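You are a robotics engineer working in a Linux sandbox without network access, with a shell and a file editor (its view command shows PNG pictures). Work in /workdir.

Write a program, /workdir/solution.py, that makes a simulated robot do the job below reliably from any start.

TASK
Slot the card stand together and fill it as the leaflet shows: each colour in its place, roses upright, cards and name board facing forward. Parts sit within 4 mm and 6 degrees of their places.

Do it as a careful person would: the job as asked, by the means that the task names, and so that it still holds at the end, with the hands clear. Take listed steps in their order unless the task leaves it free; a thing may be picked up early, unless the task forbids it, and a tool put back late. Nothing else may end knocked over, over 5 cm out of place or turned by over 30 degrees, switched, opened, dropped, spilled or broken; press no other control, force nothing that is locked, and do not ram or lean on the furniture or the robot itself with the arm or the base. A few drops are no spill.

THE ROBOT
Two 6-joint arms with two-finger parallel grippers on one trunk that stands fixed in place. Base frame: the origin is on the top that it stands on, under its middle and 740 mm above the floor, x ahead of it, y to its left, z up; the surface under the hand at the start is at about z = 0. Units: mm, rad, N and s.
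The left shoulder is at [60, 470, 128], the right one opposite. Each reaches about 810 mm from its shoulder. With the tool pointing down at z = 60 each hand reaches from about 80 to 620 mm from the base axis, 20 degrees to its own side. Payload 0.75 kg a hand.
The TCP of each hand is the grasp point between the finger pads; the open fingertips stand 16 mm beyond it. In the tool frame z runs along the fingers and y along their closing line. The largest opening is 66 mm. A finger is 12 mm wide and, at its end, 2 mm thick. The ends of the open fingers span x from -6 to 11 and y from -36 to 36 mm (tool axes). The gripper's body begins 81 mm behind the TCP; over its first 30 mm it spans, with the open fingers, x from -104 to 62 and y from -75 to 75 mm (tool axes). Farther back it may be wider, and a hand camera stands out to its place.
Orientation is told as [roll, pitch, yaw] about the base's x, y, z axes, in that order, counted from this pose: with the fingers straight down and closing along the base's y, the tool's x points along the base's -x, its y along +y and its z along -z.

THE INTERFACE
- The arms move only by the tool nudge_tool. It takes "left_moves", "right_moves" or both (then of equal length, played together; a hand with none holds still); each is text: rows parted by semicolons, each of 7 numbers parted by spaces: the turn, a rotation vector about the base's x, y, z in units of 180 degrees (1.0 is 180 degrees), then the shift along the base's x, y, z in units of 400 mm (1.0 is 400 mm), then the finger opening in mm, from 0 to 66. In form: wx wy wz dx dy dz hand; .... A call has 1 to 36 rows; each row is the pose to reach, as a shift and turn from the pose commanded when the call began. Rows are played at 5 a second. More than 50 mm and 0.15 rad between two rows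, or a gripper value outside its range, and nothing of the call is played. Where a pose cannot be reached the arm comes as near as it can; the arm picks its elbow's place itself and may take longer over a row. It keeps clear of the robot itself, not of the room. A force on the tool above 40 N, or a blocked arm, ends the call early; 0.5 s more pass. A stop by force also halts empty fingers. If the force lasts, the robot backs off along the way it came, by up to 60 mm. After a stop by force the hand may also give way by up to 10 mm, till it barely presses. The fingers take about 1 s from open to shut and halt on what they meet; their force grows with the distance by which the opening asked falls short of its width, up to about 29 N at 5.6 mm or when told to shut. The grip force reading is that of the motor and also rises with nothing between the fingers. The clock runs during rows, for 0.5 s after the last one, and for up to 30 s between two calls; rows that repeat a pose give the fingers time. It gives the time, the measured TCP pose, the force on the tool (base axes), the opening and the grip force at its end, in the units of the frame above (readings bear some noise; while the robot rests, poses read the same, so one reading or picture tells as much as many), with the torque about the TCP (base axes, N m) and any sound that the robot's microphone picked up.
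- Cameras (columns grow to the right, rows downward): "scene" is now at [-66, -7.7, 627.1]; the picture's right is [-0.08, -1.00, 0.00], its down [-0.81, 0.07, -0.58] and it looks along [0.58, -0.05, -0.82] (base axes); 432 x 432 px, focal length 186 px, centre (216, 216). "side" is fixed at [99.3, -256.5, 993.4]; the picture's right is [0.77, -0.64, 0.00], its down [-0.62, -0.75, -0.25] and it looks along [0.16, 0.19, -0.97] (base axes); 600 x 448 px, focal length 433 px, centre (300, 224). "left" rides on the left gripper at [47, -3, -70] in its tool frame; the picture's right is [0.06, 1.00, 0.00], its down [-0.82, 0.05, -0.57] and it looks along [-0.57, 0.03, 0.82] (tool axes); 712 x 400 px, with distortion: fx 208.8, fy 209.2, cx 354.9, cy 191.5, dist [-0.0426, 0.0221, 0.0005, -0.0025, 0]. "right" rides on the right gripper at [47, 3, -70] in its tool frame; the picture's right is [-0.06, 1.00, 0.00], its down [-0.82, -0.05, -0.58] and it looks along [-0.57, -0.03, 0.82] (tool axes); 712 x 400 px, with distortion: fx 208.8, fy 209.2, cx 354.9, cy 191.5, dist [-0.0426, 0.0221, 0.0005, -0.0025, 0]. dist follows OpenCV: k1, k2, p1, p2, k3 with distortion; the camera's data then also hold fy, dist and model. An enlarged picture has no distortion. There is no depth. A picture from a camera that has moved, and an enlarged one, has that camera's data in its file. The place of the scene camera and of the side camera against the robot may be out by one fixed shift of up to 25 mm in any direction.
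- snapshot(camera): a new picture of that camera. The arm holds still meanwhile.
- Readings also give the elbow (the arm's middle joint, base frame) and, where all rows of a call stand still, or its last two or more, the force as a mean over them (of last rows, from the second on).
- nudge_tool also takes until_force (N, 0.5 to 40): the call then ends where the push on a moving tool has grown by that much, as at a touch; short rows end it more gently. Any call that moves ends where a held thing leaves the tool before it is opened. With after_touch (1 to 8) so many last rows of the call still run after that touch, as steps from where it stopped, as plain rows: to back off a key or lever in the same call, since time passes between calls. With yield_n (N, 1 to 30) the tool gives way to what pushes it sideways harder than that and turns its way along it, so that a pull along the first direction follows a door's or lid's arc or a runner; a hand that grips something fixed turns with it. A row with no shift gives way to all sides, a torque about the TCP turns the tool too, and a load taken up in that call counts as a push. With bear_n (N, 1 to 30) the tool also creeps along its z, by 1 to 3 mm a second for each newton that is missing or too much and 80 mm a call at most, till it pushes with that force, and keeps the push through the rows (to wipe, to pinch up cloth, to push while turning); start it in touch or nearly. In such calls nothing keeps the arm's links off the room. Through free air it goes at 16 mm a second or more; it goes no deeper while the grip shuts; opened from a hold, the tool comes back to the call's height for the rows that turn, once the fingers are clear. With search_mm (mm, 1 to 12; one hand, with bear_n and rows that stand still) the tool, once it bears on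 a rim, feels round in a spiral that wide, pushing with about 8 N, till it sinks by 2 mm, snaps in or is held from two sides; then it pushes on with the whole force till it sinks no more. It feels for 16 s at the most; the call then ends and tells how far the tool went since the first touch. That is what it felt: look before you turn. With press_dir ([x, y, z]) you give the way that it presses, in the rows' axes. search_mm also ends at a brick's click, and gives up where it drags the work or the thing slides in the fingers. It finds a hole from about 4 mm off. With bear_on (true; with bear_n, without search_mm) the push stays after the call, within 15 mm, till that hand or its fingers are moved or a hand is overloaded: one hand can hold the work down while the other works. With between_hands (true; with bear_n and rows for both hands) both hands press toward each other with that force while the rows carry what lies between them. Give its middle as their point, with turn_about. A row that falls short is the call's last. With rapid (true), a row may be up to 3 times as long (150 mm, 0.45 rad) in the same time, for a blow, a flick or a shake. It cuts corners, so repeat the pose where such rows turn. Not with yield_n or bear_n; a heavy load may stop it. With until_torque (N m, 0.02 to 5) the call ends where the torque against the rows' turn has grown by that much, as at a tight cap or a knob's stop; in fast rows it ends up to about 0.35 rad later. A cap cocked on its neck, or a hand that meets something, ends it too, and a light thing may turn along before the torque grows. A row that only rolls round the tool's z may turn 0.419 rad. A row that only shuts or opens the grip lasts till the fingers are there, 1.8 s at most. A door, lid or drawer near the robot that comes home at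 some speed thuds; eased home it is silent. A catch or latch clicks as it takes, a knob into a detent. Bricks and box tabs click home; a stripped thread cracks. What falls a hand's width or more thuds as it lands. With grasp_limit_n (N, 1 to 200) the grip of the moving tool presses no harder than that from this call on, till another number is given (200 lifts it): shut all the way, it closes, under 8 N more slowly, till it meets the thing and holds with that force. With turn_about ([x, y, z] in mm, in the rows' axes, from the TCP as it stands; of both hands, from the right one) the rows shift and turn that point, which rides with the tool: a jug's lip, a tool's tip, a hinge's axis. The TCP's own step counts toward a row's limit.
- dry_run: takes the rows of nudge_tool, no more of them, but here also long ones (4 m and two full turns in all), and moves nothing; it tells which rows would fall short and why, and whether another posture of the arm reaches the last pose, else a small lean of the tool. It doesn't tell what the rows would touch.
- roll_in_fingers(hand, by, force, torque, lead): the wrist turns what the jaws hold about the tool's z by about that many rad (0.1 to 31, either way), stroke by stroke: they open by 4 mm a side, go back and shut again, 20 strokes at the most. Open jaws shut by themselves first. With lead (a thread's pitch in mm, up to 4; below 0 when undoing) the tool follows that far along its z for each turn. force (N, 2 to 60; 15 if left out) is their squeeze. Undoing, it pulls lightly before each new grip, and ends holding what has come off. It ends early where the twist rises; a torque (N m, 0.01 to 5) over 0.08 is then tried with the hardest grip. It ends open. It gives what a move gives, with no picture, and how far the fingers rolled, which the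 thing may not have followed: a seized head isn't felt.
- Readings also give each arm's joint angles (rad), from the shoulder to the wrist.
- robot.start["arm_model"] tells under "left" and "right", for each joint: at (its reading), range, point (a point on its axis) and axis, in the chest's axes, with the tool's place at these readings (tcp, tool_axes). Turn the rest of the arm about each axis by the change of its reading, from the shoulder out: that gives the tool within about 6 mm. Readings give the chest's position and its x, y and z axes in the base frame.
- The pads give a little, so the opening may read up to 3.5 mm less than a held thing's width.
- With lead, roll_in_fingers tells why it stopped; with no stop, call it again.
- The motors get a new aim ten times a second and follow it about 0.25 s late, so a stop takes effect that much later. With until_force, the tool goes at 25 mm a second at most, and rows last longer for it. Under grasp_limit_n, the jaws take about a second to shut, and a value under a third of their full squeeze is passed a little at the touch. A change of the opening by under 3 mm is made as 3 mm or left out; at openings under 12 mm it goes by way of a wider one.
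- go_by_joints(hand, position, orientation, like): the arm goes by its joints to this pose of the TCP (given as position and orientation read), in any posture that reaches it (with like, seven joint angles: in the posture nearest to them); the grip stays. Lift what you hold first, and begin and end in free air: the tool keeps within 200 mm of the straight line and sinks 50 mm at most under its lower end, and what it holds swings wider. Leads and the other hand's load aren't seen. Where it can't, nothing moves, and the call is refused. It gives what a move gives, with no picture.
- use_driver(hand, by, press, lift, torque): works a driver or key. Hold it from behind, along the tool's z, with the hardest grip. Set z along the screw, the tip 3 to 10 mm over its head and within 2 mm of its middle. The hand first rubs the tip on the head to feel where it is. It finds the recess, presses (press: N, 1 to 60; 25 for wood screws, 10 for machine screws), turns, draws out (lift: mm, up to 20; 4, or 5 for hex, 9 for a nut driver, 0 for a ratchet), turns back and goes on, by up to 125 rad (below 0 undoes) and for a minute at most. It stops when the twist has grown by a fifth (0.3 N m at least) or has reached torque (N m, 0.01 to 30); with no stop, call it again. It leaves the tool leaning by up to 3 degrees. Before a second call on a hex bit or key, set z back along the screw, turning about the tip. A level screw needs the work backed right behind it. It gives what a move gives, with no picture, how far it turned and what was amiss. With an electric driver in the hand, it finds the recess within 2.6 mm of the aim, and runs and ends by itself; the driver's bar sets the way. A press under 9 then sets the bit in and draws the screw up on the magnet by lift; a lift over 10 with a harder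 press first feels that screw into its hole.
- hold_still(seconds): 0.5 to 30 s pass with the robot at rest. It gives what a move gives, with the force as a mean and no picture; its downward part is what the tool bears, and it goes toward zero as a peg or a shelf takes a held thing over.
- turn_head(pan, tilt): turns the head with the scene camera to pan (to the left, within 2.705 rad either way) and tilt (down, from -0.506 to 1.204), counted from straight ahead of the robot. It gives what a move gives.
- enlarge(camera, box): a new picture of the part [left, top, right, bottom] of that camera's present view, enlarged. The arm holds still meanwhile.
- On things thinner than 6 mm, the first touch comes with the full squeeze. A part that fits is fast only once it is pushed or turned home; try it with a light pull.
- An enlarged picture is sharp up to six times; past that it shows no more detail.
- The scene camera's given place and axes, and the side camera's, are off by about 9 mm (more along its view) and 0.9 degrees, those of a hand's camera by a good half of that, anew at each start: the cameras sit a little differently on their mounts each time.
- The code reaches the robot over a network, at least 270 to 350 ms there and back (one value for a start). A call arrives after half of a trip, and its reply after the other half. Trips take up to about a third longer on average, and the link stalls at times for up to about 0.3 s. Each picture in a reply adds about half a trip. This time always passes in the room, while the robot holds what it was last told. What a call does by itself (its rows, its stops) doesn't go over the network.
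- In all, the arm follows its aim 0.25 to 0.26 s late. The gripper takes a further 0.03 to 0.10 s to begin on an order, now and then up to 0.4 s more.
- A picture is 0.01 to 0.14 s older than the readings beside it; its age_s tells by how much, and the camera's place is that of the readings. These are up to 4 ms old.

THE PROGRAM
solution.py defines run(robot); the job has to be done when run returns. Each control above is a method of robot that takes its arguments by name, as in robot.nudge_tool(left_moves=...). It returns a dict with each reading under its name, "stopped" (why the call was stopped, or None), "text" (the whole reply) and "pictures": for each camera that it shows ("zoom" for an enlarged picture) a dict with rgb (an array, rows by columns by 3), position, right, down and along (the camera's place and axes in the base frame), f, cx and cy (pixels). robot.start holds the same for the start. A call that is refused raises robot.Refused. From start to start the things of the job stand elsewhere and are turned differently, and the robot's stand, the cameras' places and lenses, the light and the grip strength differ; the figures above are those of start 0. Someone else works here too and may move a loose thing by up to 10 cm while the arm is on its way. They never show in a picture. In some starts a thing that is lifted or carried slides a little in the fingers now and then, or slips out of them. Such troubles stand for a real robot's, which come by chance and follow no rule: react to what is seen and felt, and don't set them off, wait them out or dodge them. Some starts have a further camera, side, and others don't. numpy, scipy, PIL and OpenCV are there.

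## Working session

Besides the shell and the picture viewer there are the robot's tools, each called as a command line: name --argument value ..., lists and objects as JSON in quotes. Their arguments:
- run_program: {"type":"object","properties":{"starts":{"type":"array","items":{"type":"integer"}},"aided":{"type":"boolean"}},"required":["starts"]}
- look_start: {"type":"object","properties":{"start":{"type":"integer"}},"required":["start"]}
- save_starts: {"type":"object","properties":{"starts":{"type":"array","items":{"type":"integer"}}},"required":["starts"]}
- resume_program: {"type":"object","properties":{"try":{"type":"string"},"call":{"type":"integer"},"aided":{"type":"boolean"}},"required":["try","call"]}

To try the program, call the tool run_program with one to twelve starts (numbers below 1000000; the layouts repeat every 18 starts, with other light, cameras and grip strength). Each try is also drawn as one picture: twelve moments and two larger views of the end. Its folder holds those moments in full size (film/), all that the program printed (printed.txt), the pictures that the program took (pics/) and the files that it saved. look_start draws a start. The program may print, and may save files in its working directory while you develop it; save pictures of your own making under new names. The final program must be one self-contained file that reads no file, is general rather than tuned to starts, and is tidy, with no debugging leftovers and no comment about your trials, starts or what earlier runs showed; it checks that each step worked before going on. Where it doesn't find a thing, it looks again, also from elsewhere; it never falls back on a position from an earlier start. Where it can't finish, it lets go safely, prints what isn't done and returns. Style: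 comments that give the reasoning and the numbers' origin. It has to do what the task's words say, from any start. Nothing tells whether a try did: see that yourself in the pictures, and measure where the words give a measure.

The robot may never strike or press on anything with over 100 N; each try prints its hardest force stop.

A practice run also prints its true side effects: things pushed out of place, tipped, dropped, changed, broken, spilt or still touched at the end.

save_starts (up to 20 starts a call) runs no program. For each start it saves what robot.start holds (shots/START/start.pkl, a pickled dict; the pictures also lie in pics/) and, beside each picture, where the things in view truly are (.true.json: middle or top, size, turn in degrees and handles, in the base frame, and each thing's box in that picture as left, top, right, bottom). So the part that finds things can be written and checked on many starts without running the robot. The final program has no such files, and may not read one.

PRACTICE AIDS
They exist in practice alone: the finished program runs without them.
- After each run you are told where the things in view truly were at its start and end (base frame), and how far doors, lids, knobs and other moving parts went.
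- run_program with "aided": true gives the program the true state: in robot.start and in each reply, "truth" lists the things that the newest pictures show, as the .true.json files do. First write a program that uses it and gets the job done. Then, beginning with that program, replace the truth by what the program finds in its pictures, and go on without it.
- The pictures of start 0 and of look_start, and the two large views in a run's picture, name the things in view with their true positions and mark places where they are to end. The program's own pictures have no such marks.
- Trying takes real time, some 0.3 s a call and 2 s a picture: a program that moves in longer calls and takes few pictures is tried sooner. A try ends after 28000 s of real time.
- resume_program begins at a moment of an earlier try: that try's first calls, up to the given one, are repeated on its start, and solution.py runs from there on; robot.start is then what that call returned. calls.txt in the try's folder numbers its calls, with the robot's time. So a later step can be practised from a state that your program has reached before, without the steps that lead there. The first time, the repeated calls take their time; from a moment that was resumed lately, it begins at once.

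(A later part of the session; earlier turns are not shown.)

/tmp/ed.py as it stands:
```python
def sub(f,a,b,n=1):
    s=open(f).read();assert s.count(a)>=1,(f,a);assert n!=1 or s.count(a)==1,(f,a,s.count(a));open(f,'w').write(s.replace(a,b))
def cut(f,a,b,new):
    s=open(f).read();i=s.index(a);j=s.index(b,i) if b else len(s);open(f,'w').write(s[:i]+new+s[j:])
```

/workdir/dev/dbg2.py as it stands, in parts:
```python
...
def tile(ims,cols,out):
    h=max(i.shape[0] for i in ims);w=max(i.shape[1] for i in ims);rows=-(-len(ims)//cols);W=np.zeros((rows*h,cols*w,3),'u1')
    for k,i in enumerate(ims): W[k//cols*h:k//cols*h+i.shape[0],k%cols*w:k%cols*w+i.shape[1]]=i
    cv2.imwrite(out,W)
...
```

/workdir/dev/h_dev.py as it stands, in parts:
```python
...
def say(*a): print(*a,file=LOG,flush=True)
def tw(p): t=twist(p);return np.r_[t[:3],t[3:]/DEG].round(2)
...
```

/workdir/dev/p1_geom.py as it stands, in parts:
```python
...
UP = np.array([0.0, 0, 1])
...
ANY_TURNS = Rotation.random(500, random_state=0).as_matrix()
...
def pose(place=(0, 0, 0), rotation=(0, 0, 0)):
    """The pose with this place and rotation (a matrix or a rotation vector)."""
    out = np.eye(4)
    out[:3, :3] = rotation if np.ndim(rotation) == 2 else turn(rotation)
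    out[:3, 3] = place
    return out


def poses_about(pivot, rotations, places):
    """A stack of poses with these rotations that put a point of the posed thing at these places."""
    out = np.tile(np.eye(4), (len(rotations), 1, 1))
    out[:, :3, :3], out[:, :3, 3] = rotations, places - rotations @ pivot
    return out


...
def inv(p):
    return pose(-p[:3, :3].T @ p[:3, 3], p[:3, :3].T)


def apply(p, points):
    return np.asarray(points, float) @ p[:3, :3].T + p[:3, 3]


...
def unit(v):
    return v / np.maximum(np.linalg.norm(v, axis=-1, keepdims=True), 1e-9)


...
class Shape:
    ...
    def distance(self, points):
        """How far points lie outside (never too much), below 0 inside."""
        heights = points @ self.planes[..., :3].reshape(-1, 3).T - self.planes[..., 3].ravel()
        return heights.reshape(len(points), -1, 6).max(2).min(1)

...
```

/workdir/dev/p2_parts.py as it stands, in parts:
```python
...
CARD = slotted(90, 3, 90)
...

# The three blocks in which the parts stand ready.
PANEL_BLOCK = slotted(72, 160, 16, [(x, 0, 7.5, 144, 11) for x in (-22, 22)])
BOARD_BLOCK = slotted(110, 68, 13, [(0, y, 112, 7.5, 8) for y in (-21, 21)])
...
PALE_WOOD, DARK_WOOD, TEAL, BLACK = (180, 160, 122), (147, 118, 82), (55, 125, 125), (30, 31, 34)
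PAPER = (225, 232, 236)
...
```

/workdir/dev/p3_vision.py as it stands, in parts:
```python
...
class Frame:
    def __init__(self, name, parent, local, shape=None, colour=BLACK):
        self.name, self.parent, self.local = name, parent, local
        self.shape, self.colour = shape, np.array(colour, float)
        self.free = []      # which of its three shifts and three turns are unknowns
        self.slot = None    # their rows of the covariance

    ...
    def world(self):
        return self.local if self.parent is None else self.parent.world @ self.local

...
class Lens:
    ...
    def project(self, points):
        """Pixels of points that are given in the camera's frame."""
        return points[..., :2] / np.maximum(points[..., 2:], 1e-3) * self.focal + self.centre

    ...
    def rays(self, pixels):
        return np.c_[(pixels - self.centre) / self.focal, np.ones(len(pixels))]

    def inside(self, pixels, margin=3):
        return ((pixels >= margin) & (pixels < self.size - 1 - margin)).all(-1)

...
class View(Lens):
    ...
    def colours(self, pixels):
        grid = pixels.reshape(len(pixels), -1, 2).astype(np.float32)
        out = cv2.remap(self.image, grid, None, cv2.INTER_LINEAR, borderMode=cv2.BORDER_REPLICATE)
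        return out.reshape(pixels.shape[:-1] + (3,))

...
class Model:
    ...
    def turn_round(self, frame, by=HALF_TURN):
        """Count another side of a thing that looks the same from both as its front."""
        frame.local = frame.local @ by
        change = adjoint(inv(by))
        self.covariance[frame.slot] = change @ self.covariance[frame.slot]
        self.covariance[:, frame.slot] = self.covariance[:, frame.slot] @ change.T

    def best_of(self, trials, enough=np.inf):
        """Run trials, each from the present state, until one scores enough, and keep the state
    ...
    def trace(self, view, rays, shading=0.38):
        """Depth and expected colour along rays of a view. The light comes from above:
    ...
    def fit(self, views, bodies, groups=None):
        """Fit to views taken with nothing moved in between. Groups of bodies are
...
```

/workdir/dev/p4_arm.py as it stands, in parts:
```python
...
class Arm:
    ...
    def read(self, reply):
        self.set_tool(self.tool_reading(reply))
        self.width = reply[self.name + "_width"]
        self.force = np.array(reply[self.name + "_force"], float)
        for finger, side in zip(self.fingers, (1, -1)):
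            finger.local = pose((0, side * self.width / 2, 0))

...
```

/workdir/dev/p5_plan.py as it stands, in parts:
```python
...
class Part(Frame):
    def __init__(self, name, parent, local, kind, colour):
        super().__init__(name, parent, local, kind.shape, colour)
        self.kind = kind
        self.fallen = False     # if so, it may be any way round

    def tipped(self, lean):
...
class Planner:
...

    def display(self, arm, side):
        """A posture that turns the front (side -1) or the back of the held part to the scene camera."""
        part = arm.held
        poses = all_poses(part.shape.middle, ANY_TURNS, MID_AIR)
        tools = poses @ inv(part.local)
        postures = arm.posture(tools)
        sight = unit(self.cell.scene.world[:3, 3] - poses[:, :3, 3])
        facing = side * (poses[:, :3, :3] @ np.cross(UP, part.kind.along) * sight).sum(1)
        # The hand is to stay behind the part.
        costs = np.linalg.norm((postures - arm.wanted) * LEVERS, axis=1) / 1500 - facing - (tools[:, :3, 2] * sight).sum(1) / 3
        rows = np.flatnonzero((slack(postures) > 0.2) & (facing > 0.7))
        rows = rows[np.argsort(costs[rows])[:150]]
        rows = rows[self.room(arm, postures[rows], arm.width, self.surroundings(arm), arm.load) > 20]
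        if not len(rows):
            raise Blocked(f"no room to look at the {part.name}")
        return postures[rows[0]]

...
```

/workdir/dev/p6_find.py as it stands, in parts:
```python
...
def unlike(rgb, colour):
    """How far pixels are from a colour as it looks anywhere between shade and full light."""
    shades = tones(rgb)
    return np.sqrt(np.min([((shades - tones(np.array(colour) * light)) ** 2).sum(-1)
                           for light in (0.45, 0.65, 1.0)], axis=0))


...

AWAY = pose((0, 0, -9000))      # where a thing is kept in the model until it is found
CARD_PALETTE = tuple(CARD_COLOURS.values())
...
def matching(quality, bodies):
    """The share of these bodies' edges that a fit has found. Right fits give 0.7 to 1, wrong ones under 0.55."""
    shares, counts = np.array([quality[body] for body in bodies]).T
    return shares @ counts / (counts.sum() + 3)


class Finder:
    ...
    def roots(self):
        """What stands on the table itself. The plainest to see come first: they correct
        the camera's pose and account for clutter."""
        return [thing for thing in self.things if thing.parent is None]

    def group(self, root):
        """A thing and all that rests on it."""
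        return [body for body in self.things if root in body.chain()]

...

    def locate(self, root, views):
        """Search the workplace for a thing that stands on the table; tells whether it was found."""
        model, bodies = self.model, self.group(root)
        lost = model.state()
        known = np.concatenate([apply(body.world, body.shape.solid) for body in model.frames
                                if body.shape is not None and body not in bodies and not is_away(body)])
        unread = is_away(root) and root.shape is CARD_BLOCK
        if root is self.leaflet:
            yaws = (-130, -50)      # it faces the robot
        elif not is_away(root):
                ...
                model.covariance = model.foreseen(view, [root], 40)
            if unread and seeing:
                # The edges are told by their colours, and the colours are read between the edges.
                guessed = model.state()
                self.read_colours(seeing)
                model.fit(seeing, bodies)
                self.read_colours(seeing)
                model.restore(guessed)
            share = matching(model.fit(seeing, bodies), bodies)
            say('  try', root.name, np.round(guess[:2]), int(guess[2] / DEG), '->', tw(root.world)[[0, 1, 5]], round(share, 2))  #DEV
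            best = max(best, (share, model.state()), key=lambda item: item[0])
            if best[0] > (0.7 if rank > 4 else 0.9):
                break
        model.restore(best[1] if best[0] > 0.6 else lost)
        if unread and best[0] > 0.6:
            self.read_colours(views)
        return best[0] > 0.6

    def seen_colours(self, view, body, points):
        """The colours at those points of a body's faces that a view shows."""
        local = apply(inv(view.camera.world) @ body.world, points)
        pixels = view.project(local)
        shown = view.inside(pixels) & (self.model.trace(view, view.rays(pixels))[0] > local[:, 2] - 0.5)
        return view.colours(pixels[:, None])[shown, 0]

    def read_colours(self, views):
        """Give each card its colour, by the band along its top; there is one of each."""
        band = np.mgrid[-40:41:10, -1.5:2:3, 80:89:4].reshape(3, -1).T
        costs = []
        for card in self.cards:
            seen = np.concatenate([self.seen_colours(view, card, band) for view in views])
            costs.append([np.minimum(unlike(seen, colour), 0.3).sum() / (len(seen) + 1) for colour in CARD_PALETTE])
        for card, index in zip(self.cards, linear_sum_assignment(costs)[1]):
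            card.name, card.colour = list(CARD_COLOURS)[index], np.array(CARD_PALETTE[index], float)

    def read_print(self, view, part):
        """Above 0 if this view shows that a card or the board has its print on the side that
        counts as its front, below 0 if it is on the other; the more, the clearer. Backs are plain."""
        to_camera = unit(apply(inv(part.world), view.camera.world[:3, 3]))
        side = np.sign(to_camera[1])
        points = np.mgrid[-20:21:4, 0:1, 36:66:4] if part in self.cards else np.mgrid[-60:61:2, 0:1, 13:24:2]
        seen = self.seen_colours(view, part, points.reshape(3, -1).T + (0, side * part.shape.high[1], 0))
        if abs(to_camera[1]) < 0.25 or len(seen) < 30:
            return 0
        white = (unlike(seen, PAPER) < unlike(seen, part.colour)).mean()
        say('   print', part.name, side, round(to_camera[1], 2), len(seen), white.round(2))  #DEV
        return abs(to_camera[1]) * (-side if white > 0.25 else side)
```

```bash
cd /workdir/dev; sed -n 270,520p p7_job.py
```

```text
        self.confirm(arm, part, 'pre')
        say(' moved', tw(inv(expected) @ goal()))  #DEV
        if np.linalg.norm((goal() - expected)[:3, 3]) > 4:
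            cell.line(arm, backed(goal(), APPROACH))
        cell.line(arm, backed(goal(), DIP))
        arm.learn_sag(0.7)
        self.confirm(arm, part, 'close')
        tips = TIP + np.outer((-20, 20), (1, 0, 0))
        for count in range(3):
            free = cell.settle(arm, [backed(goal(), far) for far in (DIP, 0, -DIP)], tips, 1.2)
            self.unsettle([part])
            self.confirm(arm, part, 'at')
            say(' grasp miss', tw(pose(-TIP) @ inv(goal()) @ arm.hand.world @ pose(TIP)))  #DEV
            if np.linalg.norm(apply(goal(), tips) - apply(arm.hand.world, tips), axis=1).max() < 2.8 + count:
                break
            if not free:
                arm.learn_sag(0.4)
        else:
            raise Failed(f"the fingers do not get round the {part.name}")
        cell.grip(arm, 0)
        say(' width', arm.width)  #DEV
        if abs(arm.width - kind.thickness + 0.5) > 2:
            raise Failed(f"the fingers did not close on the {part.name}")
        # The pads centre and square the part; where it lies along them stays as it was seen.
        off = twist(pose(-TIP) @ inv(arm.hand.world) @ goal() @ pose(TIP)) * [1, 0, 1, 0, 1, 0]
        local = pose(TIP) @ pose(off[:3], off[3:]) @ pose(-TIP) @ inv(grasp)
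        self.model.reset(part, arm.hand, local, spread(0, 0))
        arm.held = part
        self.loosen_grip(arm, spread((1, 0.4, 1), (1, 1.5, 0.7)))

    def let_go(self, arm, kind):
        arm.held = None
        self.cell.grip(arm, release_width(kind))
        self.cell.line(arm, backed(arm.chain(arm.wanted)[-1], APPROACH), 8)

    def fetch(self, plan):
        """Take the part, pass it on if the plan says so, and give the arm that then holds it."""
        arm, part = plan.arm, plan.part
        if arm.held is None:
            self.grasp(arm, part, plan.grasp, plan.slant)
            self.cell.slide(arm, UP * part.kind.rise, 8)
            self.fit_part([self.cell.picture(arm.camera, part.corners)], part, [], 'held')
            say(' in hand', tw(pose(-TIP) @ part.local @ plan.grasp @ pose(TIP)), arm.width)  #DEV
        if plan.regrasp is not None:
            giver, arm = arm, self.cell.other(arm)
            self.go(giver, giver.posture(plan.meeting @ plan.grasp))
            self.grasp(arm, part, plan.regrasp)
            self.let_go(giver, part.kind)
        if plan.turned:
            self.model.turn_round(part)
        return arm

    # ---- placing ----

    def misses(self, seat, part):
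        """How far the part's feet are from where they belong: two rows of x, y, z in the seat's axes."""
        feet = part.kind.feet
        return apply(inv(self.place_of(seat)), apply(part.world, feet) - apply(self.target(seat), feet)
                     + self.place_of(seat)[:3, 3])

    def watch(self, arm, seat, points):
        """Bring the other hand's camera to where it best tells whether the part is lined up."""
        model, observer, part = self.model, self.cell.other(arm), arm.held
        stand, state = self.kit.group(self.base), model.state()
        target = self.target(seat)
        tools = np.array([target, seat.arrival(target)]) @ inv(part.local)
        course = arm.posture(np.r_[tools, backed(tools[:1], APPROACH)])
        postures = self.planner.viewpoints(observer, points.mean(0), (190, 260), 22,
                                           arm.bulk(course, part.kind.opening, arm.load))
        arm.set_links(arm.posture(seat.raised(target, seat.hover) @ inv(part.local)))
        self.loosen_grip(arm, spread(2, 2))
        for camera in (arm.camera, self.cell.scene):
            model.covariance = model.foreseen(self.cell.lenses[camera].zoomed(points), [part, *stand], 3)
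        rows = model.motion(seat.supports[0].part if seat.supports else self.base, part)
        feet = np.concatenate([np.c_[np.eye(3), np.cross(foot, np.eye(3))] for foot in part.kind.feet]) @ rows
        costs = []
        for angles in postures[self.planner.random.permutation(len(postures))[:40]]:
            observer.set_links(angles)
            left = model.foreseen(self.cell.lenses[observer.camera].zoomed(points), [part, *stand], 1.5)
            costs.append((np.sqrt(np.trace(feet @ left @ feet.T)), len(costs), angles))
        model.restore(state)
        say(' watch', len(postures), np.round([cost[0] for cost in sorted(costs)[::6]], 2))  #DEV
        for _, _, angles in sorted(costs)[:5]:
            try:
                observer.opening = WIDEST
                self.cell.travel(observer, self.planner.route(observer, angles))
                return [observer.camera]
            except Blocked:
                continue
        return []

    def place(self, arm, seat):
        cell, part, kind, stand = self.cell, arm.held, arm.held.kind, self.kit.group(self.base)
        points = np.concatenate([apply(seat.raised(self.target(seat), height), kind.shape.corners)
                                 for height in (0, seat.hover)])
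        points[:, 2] = np.minimum(points[:, 2], self.target(seat)[2, 3] + seat.hover + 35)
        drift = np.zeros((2, 2))    # how far each foot has been seen to stray on the way down

        def line_up(back, tolerance):
            aim = flat(*-drift.mean(0), (kind.feet[1] @ [[0, -1], [1, 0], [0, 0]]) @ (drift[1] - drift[0])
                       / (2 * kind.feet[1] @ kind.feet[1]))
            target = self.target(seat) @ aim
            poses = [seat.raised(target, *at) for at in ((seat.hover, back + DIP), (seat.hover, back), (seat.gates[-1],))]
            cell.settle(arm, poses @ inv(part.local), apply(part.local, kind.feet), tolerance)

        def look(tag):
            self.loosen_grip(arm, spread((0.7, 0.1, 1), (0.3, 1, 0.2)))
            self.model.loosen(self.base, spread((0.5, 0.5, 0), (0, 0, 0.3)))
            for support in seat.supports:
                self.model.loosen(support.part, spread((0.2, 0.3, 0.2), 0.2))
            views = [cell.picture(camera, points) for camera in cameras]
            quality = self.fit_part(views, part, stand, tag)
            say('  misses', self.misses(seat, part).ravel(), 'tilt', tw(inv(self.target(seat)) @ part.world)[3:], 'in hand', tw(pose(-TIP) @ part.local @ inv(first) @ pose(TIP)),  #DEV
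                'base', tw(self.base.world)[[0, 1, 5]], 'F', arm.force, arm.width)  #DEV
            if matching(quality, stand) < 0.5 or quality[part][0] < 0.33:
                raise Failed(f"the {seat.name} and the stand are not seen where they should be")
            return views

        def lower(height):
            cell.slide(arm, UP * (height - self.misses(seat, part)[:, 2].mean()), 4, may_turn=False)

        def passed(gate):
            return self.misses(seat, part)[:, 2].max() < gate - 1.2

        first = part.local  #DEV
        tools = np.array([seat.arrival(self.target(seat)), self.target(seat)]) @ inv(part.local)
        self.make_way(arm, [*tools, backed(tools[1], APPROACH)])
        self.go(arm, arm.posture(tools[0]))
        cameras = [*self.watch(arm, seat, points), arm.camera, cell.scene]
        self.loosen_grip(arm, spread((2, 0.1, 2), (0.2, 2, 0.2)))
        self.model.loosen(self.base, spread((1, 1, 0), (0, 0, 0.5)))
        self.read_prints(look('above'))
        if abs(self.misses(seat, part)[:, :2]).max() > 40:
            raise Failed(f"the {seat.name} is not held as it should be")
        line_up(9, 2)
        for attempt in range(10):
            look('near')
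            line_up(0, 0.5)
            start = self.misses(seat, part)[:, :2]
            say('  start', self.misses(seat, part).ravel())  #DEV
            for gate in seat.gates:
                lower(max(gate - 4, seat.early))
                if not passed(gate):
                    say('  push', self.misses(seat, part).ravel())  #DEV
                    cell.slide(arm, -3 * UP, may_turn=False)
                look('gate%d' % gate)
                if not passed(gate):
                    say(' CAUGHT', seat.name, gate)  #DEV
                    drift += 0.7 * np.clip(self.misses(seat, part)[:, :2] - start - drift, -1.5, 1.5)
                    cell.slide(arm, UP * (seat.hover - self.misses(seat, part)[:, 2].mean() + 5), 5)
                    cell.line(arm, seat.raised(self.target(seat), seat.hover, 12) @ inv(part.local))
                    break
            else:
                break
        else:
            raise Failed(f"the {seat.name} would not go in")
        if self.misses(seat, part)[:, 2].mean() > seat.early + 1:
            lower(seat.early)
        say('  end', self.misses(seat, part).ravel())  #DEV
        self.let_go(arm, kind)
        self.model.reset(part, self.base, inv(self.base.world) @ self.place_of(seat), spread((1, 1, 2), (3, 1.5, 1)))
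        self.model.loosen(self.base, spread((1, 1, 0), (0, 0, 0.5)))
        for support in seat.supports:
            self.model.loosen(support.part, spread((0.3, 0.5, 0.5), 0.5))
        quality = self.fit_part([cell.picture(camera, part.corners) for camera in cameras], part, stand, 'done')
        say('PLACED', seat.name, 'attempts', attempt + 1, tw(inv(seat.local) @ part.local), quality[part])  #DEV
        if quality[part][0] < 0.45 or not self.seated(seat, part):
            raise Failed(f"the {seat.name} does not sit right")
        seat.part = part

    def seated(self, seat, part):
        """The task allows 4 mm and 6 degrees; the pictures tell to within about 1 mm."""
        feet = apply(inv(self.place_of(seat)) @ part.world, part.kind.feet) - part.kind.feet
        turned = np.linalg.norm(turn_vector(inv(seat.local) @ part.local))
        return np.linalg.norm(feet, axis=1).max() < 3 and turned < 5.5 * DEG

    def fill(self, seat):
        """One step of the leaflet, from wherever an earlier go at it has left the part."""
        self.find_front(seat.parts[0])
        plan = self.choose(seat)
        say('=====', seat.name, describe(plan), time.process_time())  #DEV
        arm = self.fetch(plan)
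        seat.parts = [plan.part]
        self.place(arm, seat)

    # ---- setbacks ----

    def withdraw(self, arm):
        """Get a hand out from among the things: straight up with a load, back along the fingers without."""
        if arm.held and (arm.held.parent is not arm.hand or arm.width < arm.held.kind.thickness / 3):
            if arm.held.parent is arm.hand:
                say('LOST', arm.held.name, tw(arm.held.world))  #DEV
                self.model.reset(arm.held, None, AWAY, spread(0, 0))
            arm.held = None
        if arm.held is None:
            self.cell.grip(arm, max(arm.opening, arm.width + 8) if arm.opening < WIDEST - 8 else WIDEST)
        if self.planner.room(arm, arm.angles[None], arm.width, self.planner.surroundings(arm), arm.load)[0] < MARGIN:
            tool = arm.chain(arm.wanted)[-1]
            ways = np.array([shifted(tool, UP * far) if arm.held else backed(tool, far) for far in (APPROACH, 45, 20)])
            for goal in ways[slack(arm.posture(ways)) > -0.05][:1]:
                self.cell.line(arm, goal, 8)

    def recover(self):
        """Draw back, and see afresh where everything is."""
        for arm in sorted(self.arms, key=lambda arm: arm.held is not None):
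            self.withdraw(arm)
        self.search(self.kit.roots)

    # ---- the whole ----

    def prepare(self):
        self.search(self.kit.roots)
        self.planner.mark_neighbours()
        for arm in self.arms:
            self.calibrate(arm)
        say(np.round(list(self.prints.values()), 1))  #DEV
        self.seats = seats_of(self.kit)
        self.choose_front()

    def work(self):
        if not self.seats:
            self.prepare()
        for seat in self.seats:
            self.setbacks = 0
            while seat.part is None:
                try:
                    checkpoint(self, seat.name)  #DEV
                    if self.setbacks:
                        self.recover()
                    self.fill(seat)
                except (Failed, Stopped, Blocked) as trouble:
                    say('SETBACK', repr(trouble))  #DEV
                    print('SETBACK', seat.name, repr(trouble)[:90])  #DEV
                    self.setbacks += 1
                    if self.setbacks > 2:
                        raise
        self.park()


def run(robot):
    Job(robot).work()
```

```bash
cd /workdir/runs; ls | tail -30 | tr '\n' ' '; echo; cat ../dev/ed.py ../dev/dbg2.py ../dev/t13.py ../dev/run.sh ../dev/mk.sh; grep -h "^ width" 020_*/log.txt | awk '{printf "%.0f\n", $2*2}' | sort -n | uniq -c | awk '{printf "%s:%s ", $2/2, $1}'; echo; grep -h " fit .* \(near\|above\|done\|gate\)" 020_start40/log.txt | tail -5
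```

```text
018_start19 018_start20 018_start24 018_start26 018_start27 018_start28 018_start29 018_start33 019_start24 019_start33 019_start36 019_start39 019_start40 019_start41 019_start43 019_start48 019_start49 019_start50 020_start36 020_start40 020_start41 020_start52 020_start53 020_start55 020_start56 020_start60 020_start62 020_start63 020_start64 020_start65 
def sub(f,a,b,n=1):
    s=open(f).read();assert s.count(a)>=1,(f,a);assert n!=1 or s.count(a)==1,(f,a,s.count(a));open(f,'w').write(s.replace(a,b))
def cut(f,a,b,new):
    s=open(f).read();i=s.index(a);j=s.index(b,i) if b else len(s);open(f,'w').write(s[:i]+new+s[j:])
def load(k):
    s=pickle.load(open('/workdir/shots/%d/start.pkl'%k,'rb'));th={}
    for f in glob.glob('/workdir/shots/%d/pics/*.true.json'%k):
        j=json.load(open(f));j=j if isinstance(j,list) else j['things']
        for t in j: th[t['name'],tuple(t['centre'])]=t
    s['truth']=list(th.values());return s
class Fake:
    def __init__(s,k): s.start=load(k)
def tile(ims,cols,out):
    h=max(i.shape[0] for i in ims);w=max(i.shape[1] for i in ims);rows=-(-len(ims)//cols);W=np.zeros((rows*h,cols*w,3),'u1')
    for k,i in enumerate(ims): W[k//cols*h:k//cols*h+i.shape[0],k%cols*w:k%cols*w+i.shape[1]]=i
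    cv2.imwrite(out,W)
import glob,json
def survey(k):
    out,tr,w=pickle.load(open('/workdir/data/survey%d.pkl'%k,'rb'));th={}
    for t in (tr or [])+sum([o[1] or [] for o in out],[]): th[t['name'],tuple(t['centre'])]=t
    return [o[0] for o in out],list(th.values())
_load=load
def load(k):
    s=_load(k);s['truth']=survey(k)[1];return s

def leaf_truth(k):
    for f in glob.glob('/workdir/shots/%d/pics/*.true.json'%k):
        for t in json.load(open(f))['things']:
            if t['name']=='card stand leaflet': return flat(t['centre'][0],t['centre'][1],t['yaw']*DEG)@pose((0,-96.5,0))
def found_job(k):
    j=Job(Fake(k));W,names=pickle.load(open('/workdir/data/found%d.pkl'%k,'rb'))
    for x,w in zip(list(j.kit.roots),W): x.local=w
    for x,n in zip(j.kit.cards,names): x.name=n;x.colour=np.array(CARD_COLOURS[n],float);j.model.turn_round(x)
    for a in j.arms: a.wanted=a.angles=parked(a);a.set_links(a.angles)
    j.planner.mark_neighbours();j.seats=seats_of(j.kit);return j
def pic(run,n):
    j=json.load(open('/workdir/runs/%s/pics/%03d_zoom.json'%(run,n)));j['rgb']=cv2.imread('/workdir/runs/%s/pics/%03d_zoom.png'%(run,n))[...,::-1].copy();return j
def cp(run,n): return unpickle(glob.glob('/workdir/runs/%s/state/%03d_*'%(run,n))[0])
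def view_of(j,p):
    c=min(j.cell.lenses,key=lambda c:np.linalg.norm(c.world[:3,3]-p['position']));return View(p,c,j.cell.gains[c])
import io
for k in map(int,sys.argv[1:]):
    LOG=io.StringIO();j=found_job(k);t0=time.process_time();y0=yaw_of(j.base.world);j.choose_front();L=LOG.getvalue().split('\n');i=int(np.cos(yaw_of(j.base.world)-y0)<0)
    print(k,'%.0fs'%(time.process_time()-t0),'front',(-j.base.world[:2,1]).round(1),np.round(eval(L[26][7:].replace('np.float64','')),1),' | '.join(l[7:] for l in L[13*i:13*i+13] if 'BLOCK' in l or float(l.split()[4])>2.5))
#!/bin/bash
# usage: dev/run.sh script.py args  -> runs script with all parts prepended (cwd /tmp/w)
s=$(realpath $1); shift; cd /workdir; mkdir -p /tmp/w
cat dev/p[0-9]_*.py dev/h_dev.py dev/dbg2.py $s > /tmp/_t_$$.py; cd /tmp/w; OMP_NUM_THREADS=1 OPENBLAS_NUM_THREADS=1 python3 /tmp/_t_$$.py "$@"; rm /tmp/_t_$$.py
#!/bin/bash
cd /workdir; cat dev/p[0-9]_*.py dev/h_dev.py "$@" > solution.py; python3 -m py_compile solution.py
mkdir -p bak; cp solution.py bak/solution_$(date +%d_%H%M).py
1.5:10 2:53 5:38 5.5:7 25.5:24 26:6 
 fit 263 done rank0 pink 0.89/42 base 0.78/22 panel 0.81/55 panel 0.71/8 green 0.41/6 blue 0.98/16 purple 0.88/4 name b 0.89/47 back r 1.00/2 ledge 0.92/59 ledge 0.73/47 ledge 0.92/27
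 fit 273 above rank0 yellow 0.92/33 base 0.70/23 panel 0.67/9 panel 0.51/18 green 0.52/13 pink 1.00/14 blue 1.00/20 red 0.75/0 purple 0.92/3 name b 0.82/36 ledge 0.87/54 ledge 0.72/32 ledge 0.98/13
 fit 276 near rank0 yellow 0.98/33 base 0.64/22 panel 0.67/9 panel 0.78/9 green 0.36/10 pink 0.96/21 blue 1.00/20 purple 1.00/2 name b 0.78/35 ledge 0.87/54 ledge 0.70/32 ledge 0.89/8
 fit 279 gate18 rank0 yellow 0.95/23 base 0.63/21 panel 0.56/9 panel 0.78/9 green 0.30/7 pink 0.97/22 blue 1.00/16 name b 0.76/34 ledge 0.78/44 ledge 0.72/30 ledge 0.94/4
 fit 282 done rank0 yellow 0.92/42 base 0.76/23 panel 0.67/9 panel 0.86/22 green 0.47/18 pink 0.95/16 blue 1.00/19 red 0.81/8 purple 0.96/7 name b 0.87/47 back r 1.00/6 ledge 0.80/46 ledge 0.75/34 ledge 0.78/26
```

```bash
cd /workdir/runs; cat > /tmp/s3.py <<'E'
import re,glob,collections
low=collections.defaultdict(list)
for f in sorted(glob.glob('0[12][0-9]_*/log.txt')):
    if f<'018': continue
    for l in open(f):
        m=re.match(r' fit (\d+) (above|near|gate\d+|done) rank\d (.*)',l)
        if not m: continue
        items=re.findall(r'([a-z][a-z ]*?) (\d\.\d\d)/(\d+)',m.group(3))
        for n,s,c in items[1:]:
            if int(c)>=15 and float(s)<0.36: low[f[:11]].append((m.group(1),m.group(2),n.strip(),s,c))
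for k,v in low.items(): print(k,len(v),v[:5])
E
python3 /tmp/s3.py; grep -n "LOST" -B6 -A3 0{18,19,20}_*/log.txt | cut -c1-170 | head -50
```

```text
019_start24 8 [('214', 'above', 'purple', '0.12', '18'), ('217', 'near', 'purple', '0.19', '16'), ('220', 'gate18', 'purple', '0.16', '16'), ('223', 'done', 'purple', '0.32', '19'), ('233', 'above', 'purple', '0.26', '17')]
019_start33 1 [('299', 'gate18', 'ledge', '0.29', '26')]
019_start39 2 [('179', 'near', 'panel', '0.24', '16'), ('182', 'gate18', 'panel', '0.21', '28')]
019_start40 4 [('209', 'gate18', 'purple', '0.28', '22'), ('241', 'above', 'purple', '0.15', '20'), ('244', 'near', 'purple', '0.17', '20'), ('250', 'done', 'purple', '0.15', '17')]
019_start48 1 [('169', 'near', 'panel', '0.35', '16')]
019_start49 3 [('125', 'gate15', 'panel', '0.00', '16'), ('125', 'gate15', 'back r', '0.19', '29'), ('128', 'gate7', 'back r', '0.23', '25')]
019_start50 4 [('220', 'above', 'purple', '0.22', '18'), ('223', 'near', 'purple', '0.35', '20'), ('283', 'gate18', 'pink', '0.26', '15'), ('286', 'done', 'pink', '0.20', '17')]
020_start53 1 [('288', 'done', 'green', '0.16', '15')]
020_start55 4 [('277', 'above', 'green', '0.26', '20'), ('280', 'near', 'green', '0.28', '20'), ('283', 'gate18', 'green', '0.18', '20'), ('286', 'done', 'green', '0.30', '25')]
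020_start56 10 [('78', 'near', 'panel', '0.03', '90'), ('81', 'gate30', 'panel', '0.06', '80'), ('84', 'gate14', 'panel', '0.05', '79'), ('87', 'done', 'panel', '0.08', '94'), ('97', 'above', 'panel', '0.06', '149')]
020_start60 10 [('214', 'above', 'purple', '0.29', '22'), ('217', 'near', 'purple', '0.30', '20'), ('220', 'gate18', 'purple', '0.29', '20'), ('233', 'above', 'purple', '0.23', '24'), ('236', 'near', 'purple', '0.26', '24')]
020_start62 2 [('245', 'gate18', 'ledge', '0.20', '41'), ('258', 'above', 'blue', '0.25', '15')]
020_start63 1 [('296', 'done', 'purple', '0.34', '21')]
020_start64 2 [('229', 'done', 'purple', '0.25', '24'), ('267', 'done', 'purple', '0.15', '25')]
018_start28/log.txt-326-chest position: [0.0, -0.0, 128.2]
018_start28/log.txt-327-chest axes: [[1.0, 0.0, 0.0], [0.0, 1.0, 0.0], [0.0, 0.0, 1.0]]
018_start28/log.txt-328-head pan, tilt: [-0.124, 1.072]
018_start28/log.txt-329-stopped in row 8 (right hand): the held thing left the tool; the commanded pose is now the measured one
018_start28/log.txt-330-SETBACK Stopped('stopped in row 8 (right hand): the held thing left the tool; the commanded pose is now the measured one')
018_start28/log.txt-331-CHECKPOINT 206 front ledge t 384.5 wall 540
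018_start28/log.txt:332:LOST ledge [ 282.5  -312.12   61.59    0.2     0.24   93.8 ]
018_start28/log.txt-333-  try base [336. -57.] 166 -> [336.21 -56.62 166.92] 0.97
018_start28/log.txt-334-  try card block [257. 207.] 85 -> [256.55 206.55  85.31] 0.93
018_start28/log.txt-335-  try panel block [488. 157.] -169 -> [ 486.22  158.09 -169.74] 0.96
--
019_start48/log.txt-374- fit 134 at rank0 ledge 1.00/60 panel 0.82/6
019_start48/log.txt-375- grasp miss [-0.61  0.43 -2.61 -0.35  0.06 -0.24]
019_start48/log.txt-376- width 25.2
019_start48/log.txt-377-STOPPED stopped in row 6 (right hand): the held thing left the tool; the commanded pose is now the measured one [ 411.65  -23.45   79.19  101.6  -
019_start48/log.txt-378-SETBACK Stopped('stopped in row 6 (right hand): the held thing left the tool; the commanded pose is now the measured one')
019_start48/log.txt-379-CHECKPOINT 274 back ledge t 478.9 wall 600
019_start48/log.txt:380:LOST ledge [417.19  -8.55  41.2    0.21   0.15  68.84]
019_start48/log.txt-381-  try base [204.  -6.] 164 -> [203.78  -6.01 164.67] 0.94
019_start48/log.txt-382-  try card block [229. 252.] 75 -> [229.12 252.12  75.93] 0.89
019_start48/log.txt-383-  try card block [228. 248.] 75 -> [229.12 252.12  75.93] 0.89
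```

```bash
cd /workdir/dev; cat > /tmp/e1.py <<'E'
from ed import *
f='p6_find.py'
sub(f,'''AWAY = pose((0, 0, -9000))''','''def resting_poses(model, views, part, fixed, centre, reach, count):
    """The poses within reach of a point that best explain patches of a part's colour which the model
    does not. Many guesses, each laid on top of the fixed pieces, climb at random toward better ones."""
    random, shape, stride = model.random, part.shape, 3
    gains, depths = [], []
    for view in views:
        seen = view.image[::stride, ::stride]
        depth, colour = model.trace(view, view.rays(np.argwhere(seen[..., 0] >= 0)[:, ::-1] * stride), shading=0)
        colour = colour.reshape(seen.shape)
        gain = np.clip((np.minimum(unlike(seen, colour), 0.2) - unlike(seen, part.colour)) / 0.1, -1, 1)
        gains.append(np.pad(gain * (colour != BLACK).any(-1), 1))
        depths.append(np.pad(depth.reshape(gain.shape), 1))
    heights = np.zeros((600, 600), np.float32)      # in cells of 3 mm round the robot
    for piece in sorted(fixed, key=lambda piece: piece[:, 2].max()):
        cv2.fillConvexPoly(heights, cv2.convexHull((piece[:, :2] / 3 + 300).astype(np.int32)), piece[:, 2].max())
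    points = random.uniform(shape.low, shape.high, (400, 3))
    points = points[(shape.distance(points) < 0) & ((shape is not CARD) | (from_rose(points) > ROSE_RADIUS))][:90]
    outline = np.r_[points, shape.corners[shape.distance(shape.corners) < 3]] - shape.middle
    size = shape.high - shape.low

    def judged(turns, places):
        lying = outline @ np.swapaxes(turns, 1, 2) + places[:, None] * [1, 1, 0]
        cells = np.clip(lying[..., :2] / 3 + 300, 0, 599).astype(int)
        rise = (heights[cells[..., 1], cells[..., 0]] - lying[..., 2]).max(1)
        places, lying = np.c_[places[:, :2], rise], lying[:, :len(points)] + rise[:, None, None] * UP
        # Things come to rest low down, and near where they fell.
        scores = -rise / 250 - 0.1 * (np.linalg.norm((places - centre)[:, :2], axis=1) / reach) ** 2
        for view, gain, depth in zip(views, gains, depths):
            local = apply(inv(view.camera.world), lying)
            column, row = np.clip(view.project(local) / stride + 1.5, 0, np.array(gain.shape[::-1]) - 1).astype(int).T
            shown = (gain[row, column] * (local[..., 2].T < depth[row, column] + 2)).mean(0)
            sight = np.einsum("nij,ni->nj", turns, unit(view.camera.world[:3, 3] - places))
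            scores += shown * (abs(sight) @ (size.min() / size)) / len(views)      # by the area that it shows
        return scores, turns, places

    square = Rotation.from_euler("z", random.uniform(0, 7, (6000, 1))) * Rotation.create_group("O")[np.arange(6000) % 24]
    crowd = judged(np.r_[square.as_matrix(), np.tile(ANY_TURNS, (4, 1, 1))], centre + random.uniform(-reach, reach, (8000, 3)))
    scores, turns, places = (column[np.argsort(-crowd[0])[:400]] for column in crowd)
    for step in np.geomspace(1, 0.08, 60):
        # Half of the steps leave a part that lies flat as it lies.
        twists = random.normal(size=(400, 3)) * np.where(random.random((400, 1)) < 0.5, UP, 0.6) * 0.5 * step
        trial = judged(Rotation.from_rotvec(twists).as_matrix() @ turns, places + random.normal(size=(400, 3)) * 20 * step)
        better = trial[0] > scores
        for old, new in zip((scores, turns, places), trial):
            old[better] = new[better]
    found = []
    for guess in poses_about(shape.middle, turns, places)[np.argsort(-scores)]:
        corners = apply(guess, shape.corners)
        if len(found) < count and all(np.linalg.norm(corners[:, None] - apply(other, shape.corners), axis=2).min(1).mean() > 8
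                                      for other in found):
            found.append(guess)
    say('  resting', np.sort(scores)[::-1][:200:25])  #DEV
    return found


AWAY = pose((0, 0, -9000))''')
sub(f,'''    def locate(self, root, views):
        """Search the workplace for a thing that stands on the table; tells whether it was found."""''',
'''    def locate(self, root, views, doubtful=()):
        """Search the workplace for a thing that stands on the table; tells whether it was found.
        Doubtful parts may be missing from it."""''')
sub(f,'''            share = matching(model.fit(seeing, bodies), bodies)
''','''            quality = model.fit(seeing, bodies)
            share = max(matching(quality, bodies),
                        matching(quality, [body for body in bodies if body is root or body not in doubtful]) - 0.1)
''')
sub(f,'''        return [thing for thing in self.things if thing.parent is None]''','''        return [thing for thing in self.things if thing.parent is None and not thing.fallen]''')
cut(f,'    def seen_colours(','    def read_colours(','''    def seen_colours(self, view, body, points):
        """Which of these points of a body's faces a view shows, and the colours there."""
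        local = apply(inv(view.camera.world) @ body.world, points)
        pixels = view.project(local)
        shown = view.inside(pixels) & (self.model.trace(view, view.rays(pixels))[0] > local[:, 2] - 0.5)
        return points[shown], view.colours(pixels[:, None])[shown, 0]

''')
sub(f,"self.seen_colours(view, card, band) for","self.seen_colours(view, card, band)[1] for")
cut(f,'    def read_print(',None,'''    def whites(self, view, part, points):
        """How squarely a view sees the back (above 0) or the front of a part, which of
        these points of that face it shows, and which of those are white."""
        facing = unit(apply(inv(part.world), view.camera.world[:3, 3]))[1]
        points, seen = self.seen_colours(view, part, points.reshape(3, -1).T + (0, np.sign(facing) * part.shape.high[1], 0))
        return facing * (abs(facing) > 0.25 and len(seen) >= 30), points, unlike(seen, PAPER) < unlike(seen, part.colour)

    def read_print(self, view, part):
        """Above 0 if this view shows that a card or the board has its print on the side that
        counts as its front, below 0 if it is on the other; the more, the clearer. Backs are plain."""
        facing, _, white = self.whites(view, part, np.mgrid[-20:21:4, 0:1, 36:66:4] if part in self.cards
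                                       else np.mgrid[-60:61:2, 0:1, 13:24:2])
        if facing: say('   print', part.name, round(facing, 2), len(white), white.mean().round(2))  #DEV
        return facing and (-facing if white.mean() > 0.25 else facing)

    def read_rose(self, view, card):
        """The more, the better a view agrees with a card's rose being on its front and upright."""
        facing, points, white = self.whites(view, card, np.mgrid[-40:41:4, 0:1, 5:86:4])
        expected = (from_rose(points) < ROSE_RADIUS) & (facing < 0)
        return abs(facing) * (3 * (white & expected).sum() - 6 * (white & ~expected).sum() - expected.sum() / 2) / (len(white) + 1)

    def orient(self, views, part):
        """Fit a fallen part each way round and keep the way that suits its edges and its print best.
        Gives the share of its edges that are found."""
        def trial(by):
            self.model.turn_round(part, by)
            shares.append(self.model.fit(views, [part])[part][0])
            reader = self.read_rose if part in self.cards else self.read_print if part is self.board else None
            bonus = np.mean([reader(view, part) for view in views]) if reader else 0
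            say('   orient', tw(by)[3:], round(shares[-1], 2), round(bonus, 2))  #DEV
            return shares[-1] + bonus

        shares = []
        self.model.best_of(functools.partial(trial, by) for by in part.shape.symmetries)
        return max(shares)
''')
f='p3_vision.py'
sub(f,'''        self.free = []      # which''','''        self.fallen = False     # if so, it may be any way round
        self.free = []      # which''')
f='p5_plan.py'
sub(f,'''        self.fallen = False     # if so, it may be any way round
''','')
sub(f,'''    def display(self, arm, side):
        """A posture that turns the front (side -1) or the back of the held part to the scene camera."""''','''    def display(self, arm):
        """A posture that turns the front of the held part to the scene camera."""''')
sub(f,"facing = side * (poses[:, :3, :3] @ np.cross(UP, part.kind.along) * sight).sum(1)","facing = (poses[:, :3, :3] @ np.cross(part.kind.along, UP) * sight).sum(1)")
f='p2_parts.py'
sub(f,'''
# The three blocks in which''','''ROSE_RADIUS = 26.0  # of the white disc round the rose, which lies above the card's middle


def from_rose(points):
    return np.hypot(points[:, 0], points[:, 2] - 54)


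# The three blocks in which''')
E
python3 /tmp/e1.py; sed -n 40,60p p2_parts.py
```

```text
CARD = slotted(90, 3, 90)
CARD.plain = np.array([box(-43, 43, -1, 1, 78, 88), box(-43, -36, -1, 1, 50, 78), box(36, 43, -1, 1, 50, 78)])
ROSE_RADIUS = 26.0  # of the white disc round the rose, which lies above the card's middle


def from_rose(points):
    return np.hypot(points[:, 0], points[:, 2] - 54)


# The three blocks in which the parts stand ready.
PANEL_BLOCK = slotted(72, 160, 16, [(x, 0, 7.5, 144, 11) for x in (-22, 22)])
BOARD_BLOCK = slotted(110, 68, 13, [(0, y, 112, 7.5, 8) for y in (-21, 21)])
CARD_BLOCK = slotted(212, 148, 20, [(x, y, 94, 4.4, 15) for x in (-54, 54) for y in (-60, 0, 60)])

# The leaflet, on the middle of its lower edge; it leans back on a foot.
LEAFLET = Shape([taper((-210, 210, 0, 2), (-210, 210, 134, 136), 0, 265)])
LEAFLET.plain = np.array([taper((-205, 205, 2, 3), (-205, 205, 10, 11), 4, 20)])
LEAFLET.solid = np.array([taper((-210, 210, 0, 193), (-210, 210, 134, 140), 0, 265)])

# Colours (RGB) of faces that look up, in a picture in which the table has TABLE.
TABLE = np.array([125.0, 150, 175])
```

```bash
cd /workdir/dev; grep -n "def resting_poses\|def orient\|def whites\|def read_rose\|doubtful\|fallen" p*.py | cut -c1-150; for f in p[0-9]_*.py; do python3 -c "import ast,sys;ast.parse(open('$f').read())" || echo BAD $f; done
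```

```text
p3_vision.py:17:        self.fallen = False     # if so, it may be any way round
p5_plan.py:35:    lower_holds: list       # further places, for a part that has fallen
p5_plan.py:243:        """The strain for each grasp. The fingertips may just touch what a fallen part lies on."""
p5_plan.py:245:        stops = [(backed(tools, far), grasps.opening) for far in (1.5 * part.fallen, APPROACH / 2, APPROACH)]
p5_plan.py:329:        """The arm and the grasp that best pick up a fallen part; a usual grasp saves a change of hands."""
p6_find.py:104:def resting_poses(model, views, part, fixed, centre, reach, count):
p6_find.py:197:        return [thing for thing in self.things if thing.parent is None and not thing.fallen]
p6_find.py:208:    def locate(self, root, views, doubtful=()):
p6_find.py:242:                        matching(quality, [body for body in bodies if body is root or body not in doubtful]) - 0.1)
p6_find.py:269:    def whites(self, view, part, points):
p6_find.py:284:    def read_rose(self, view, card):
p6_find.py:290:    def orient(self, views, part):
p6_find.py:291:        """Fit a fallen part each way round and keep the way that suits its edges and its print best.
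```

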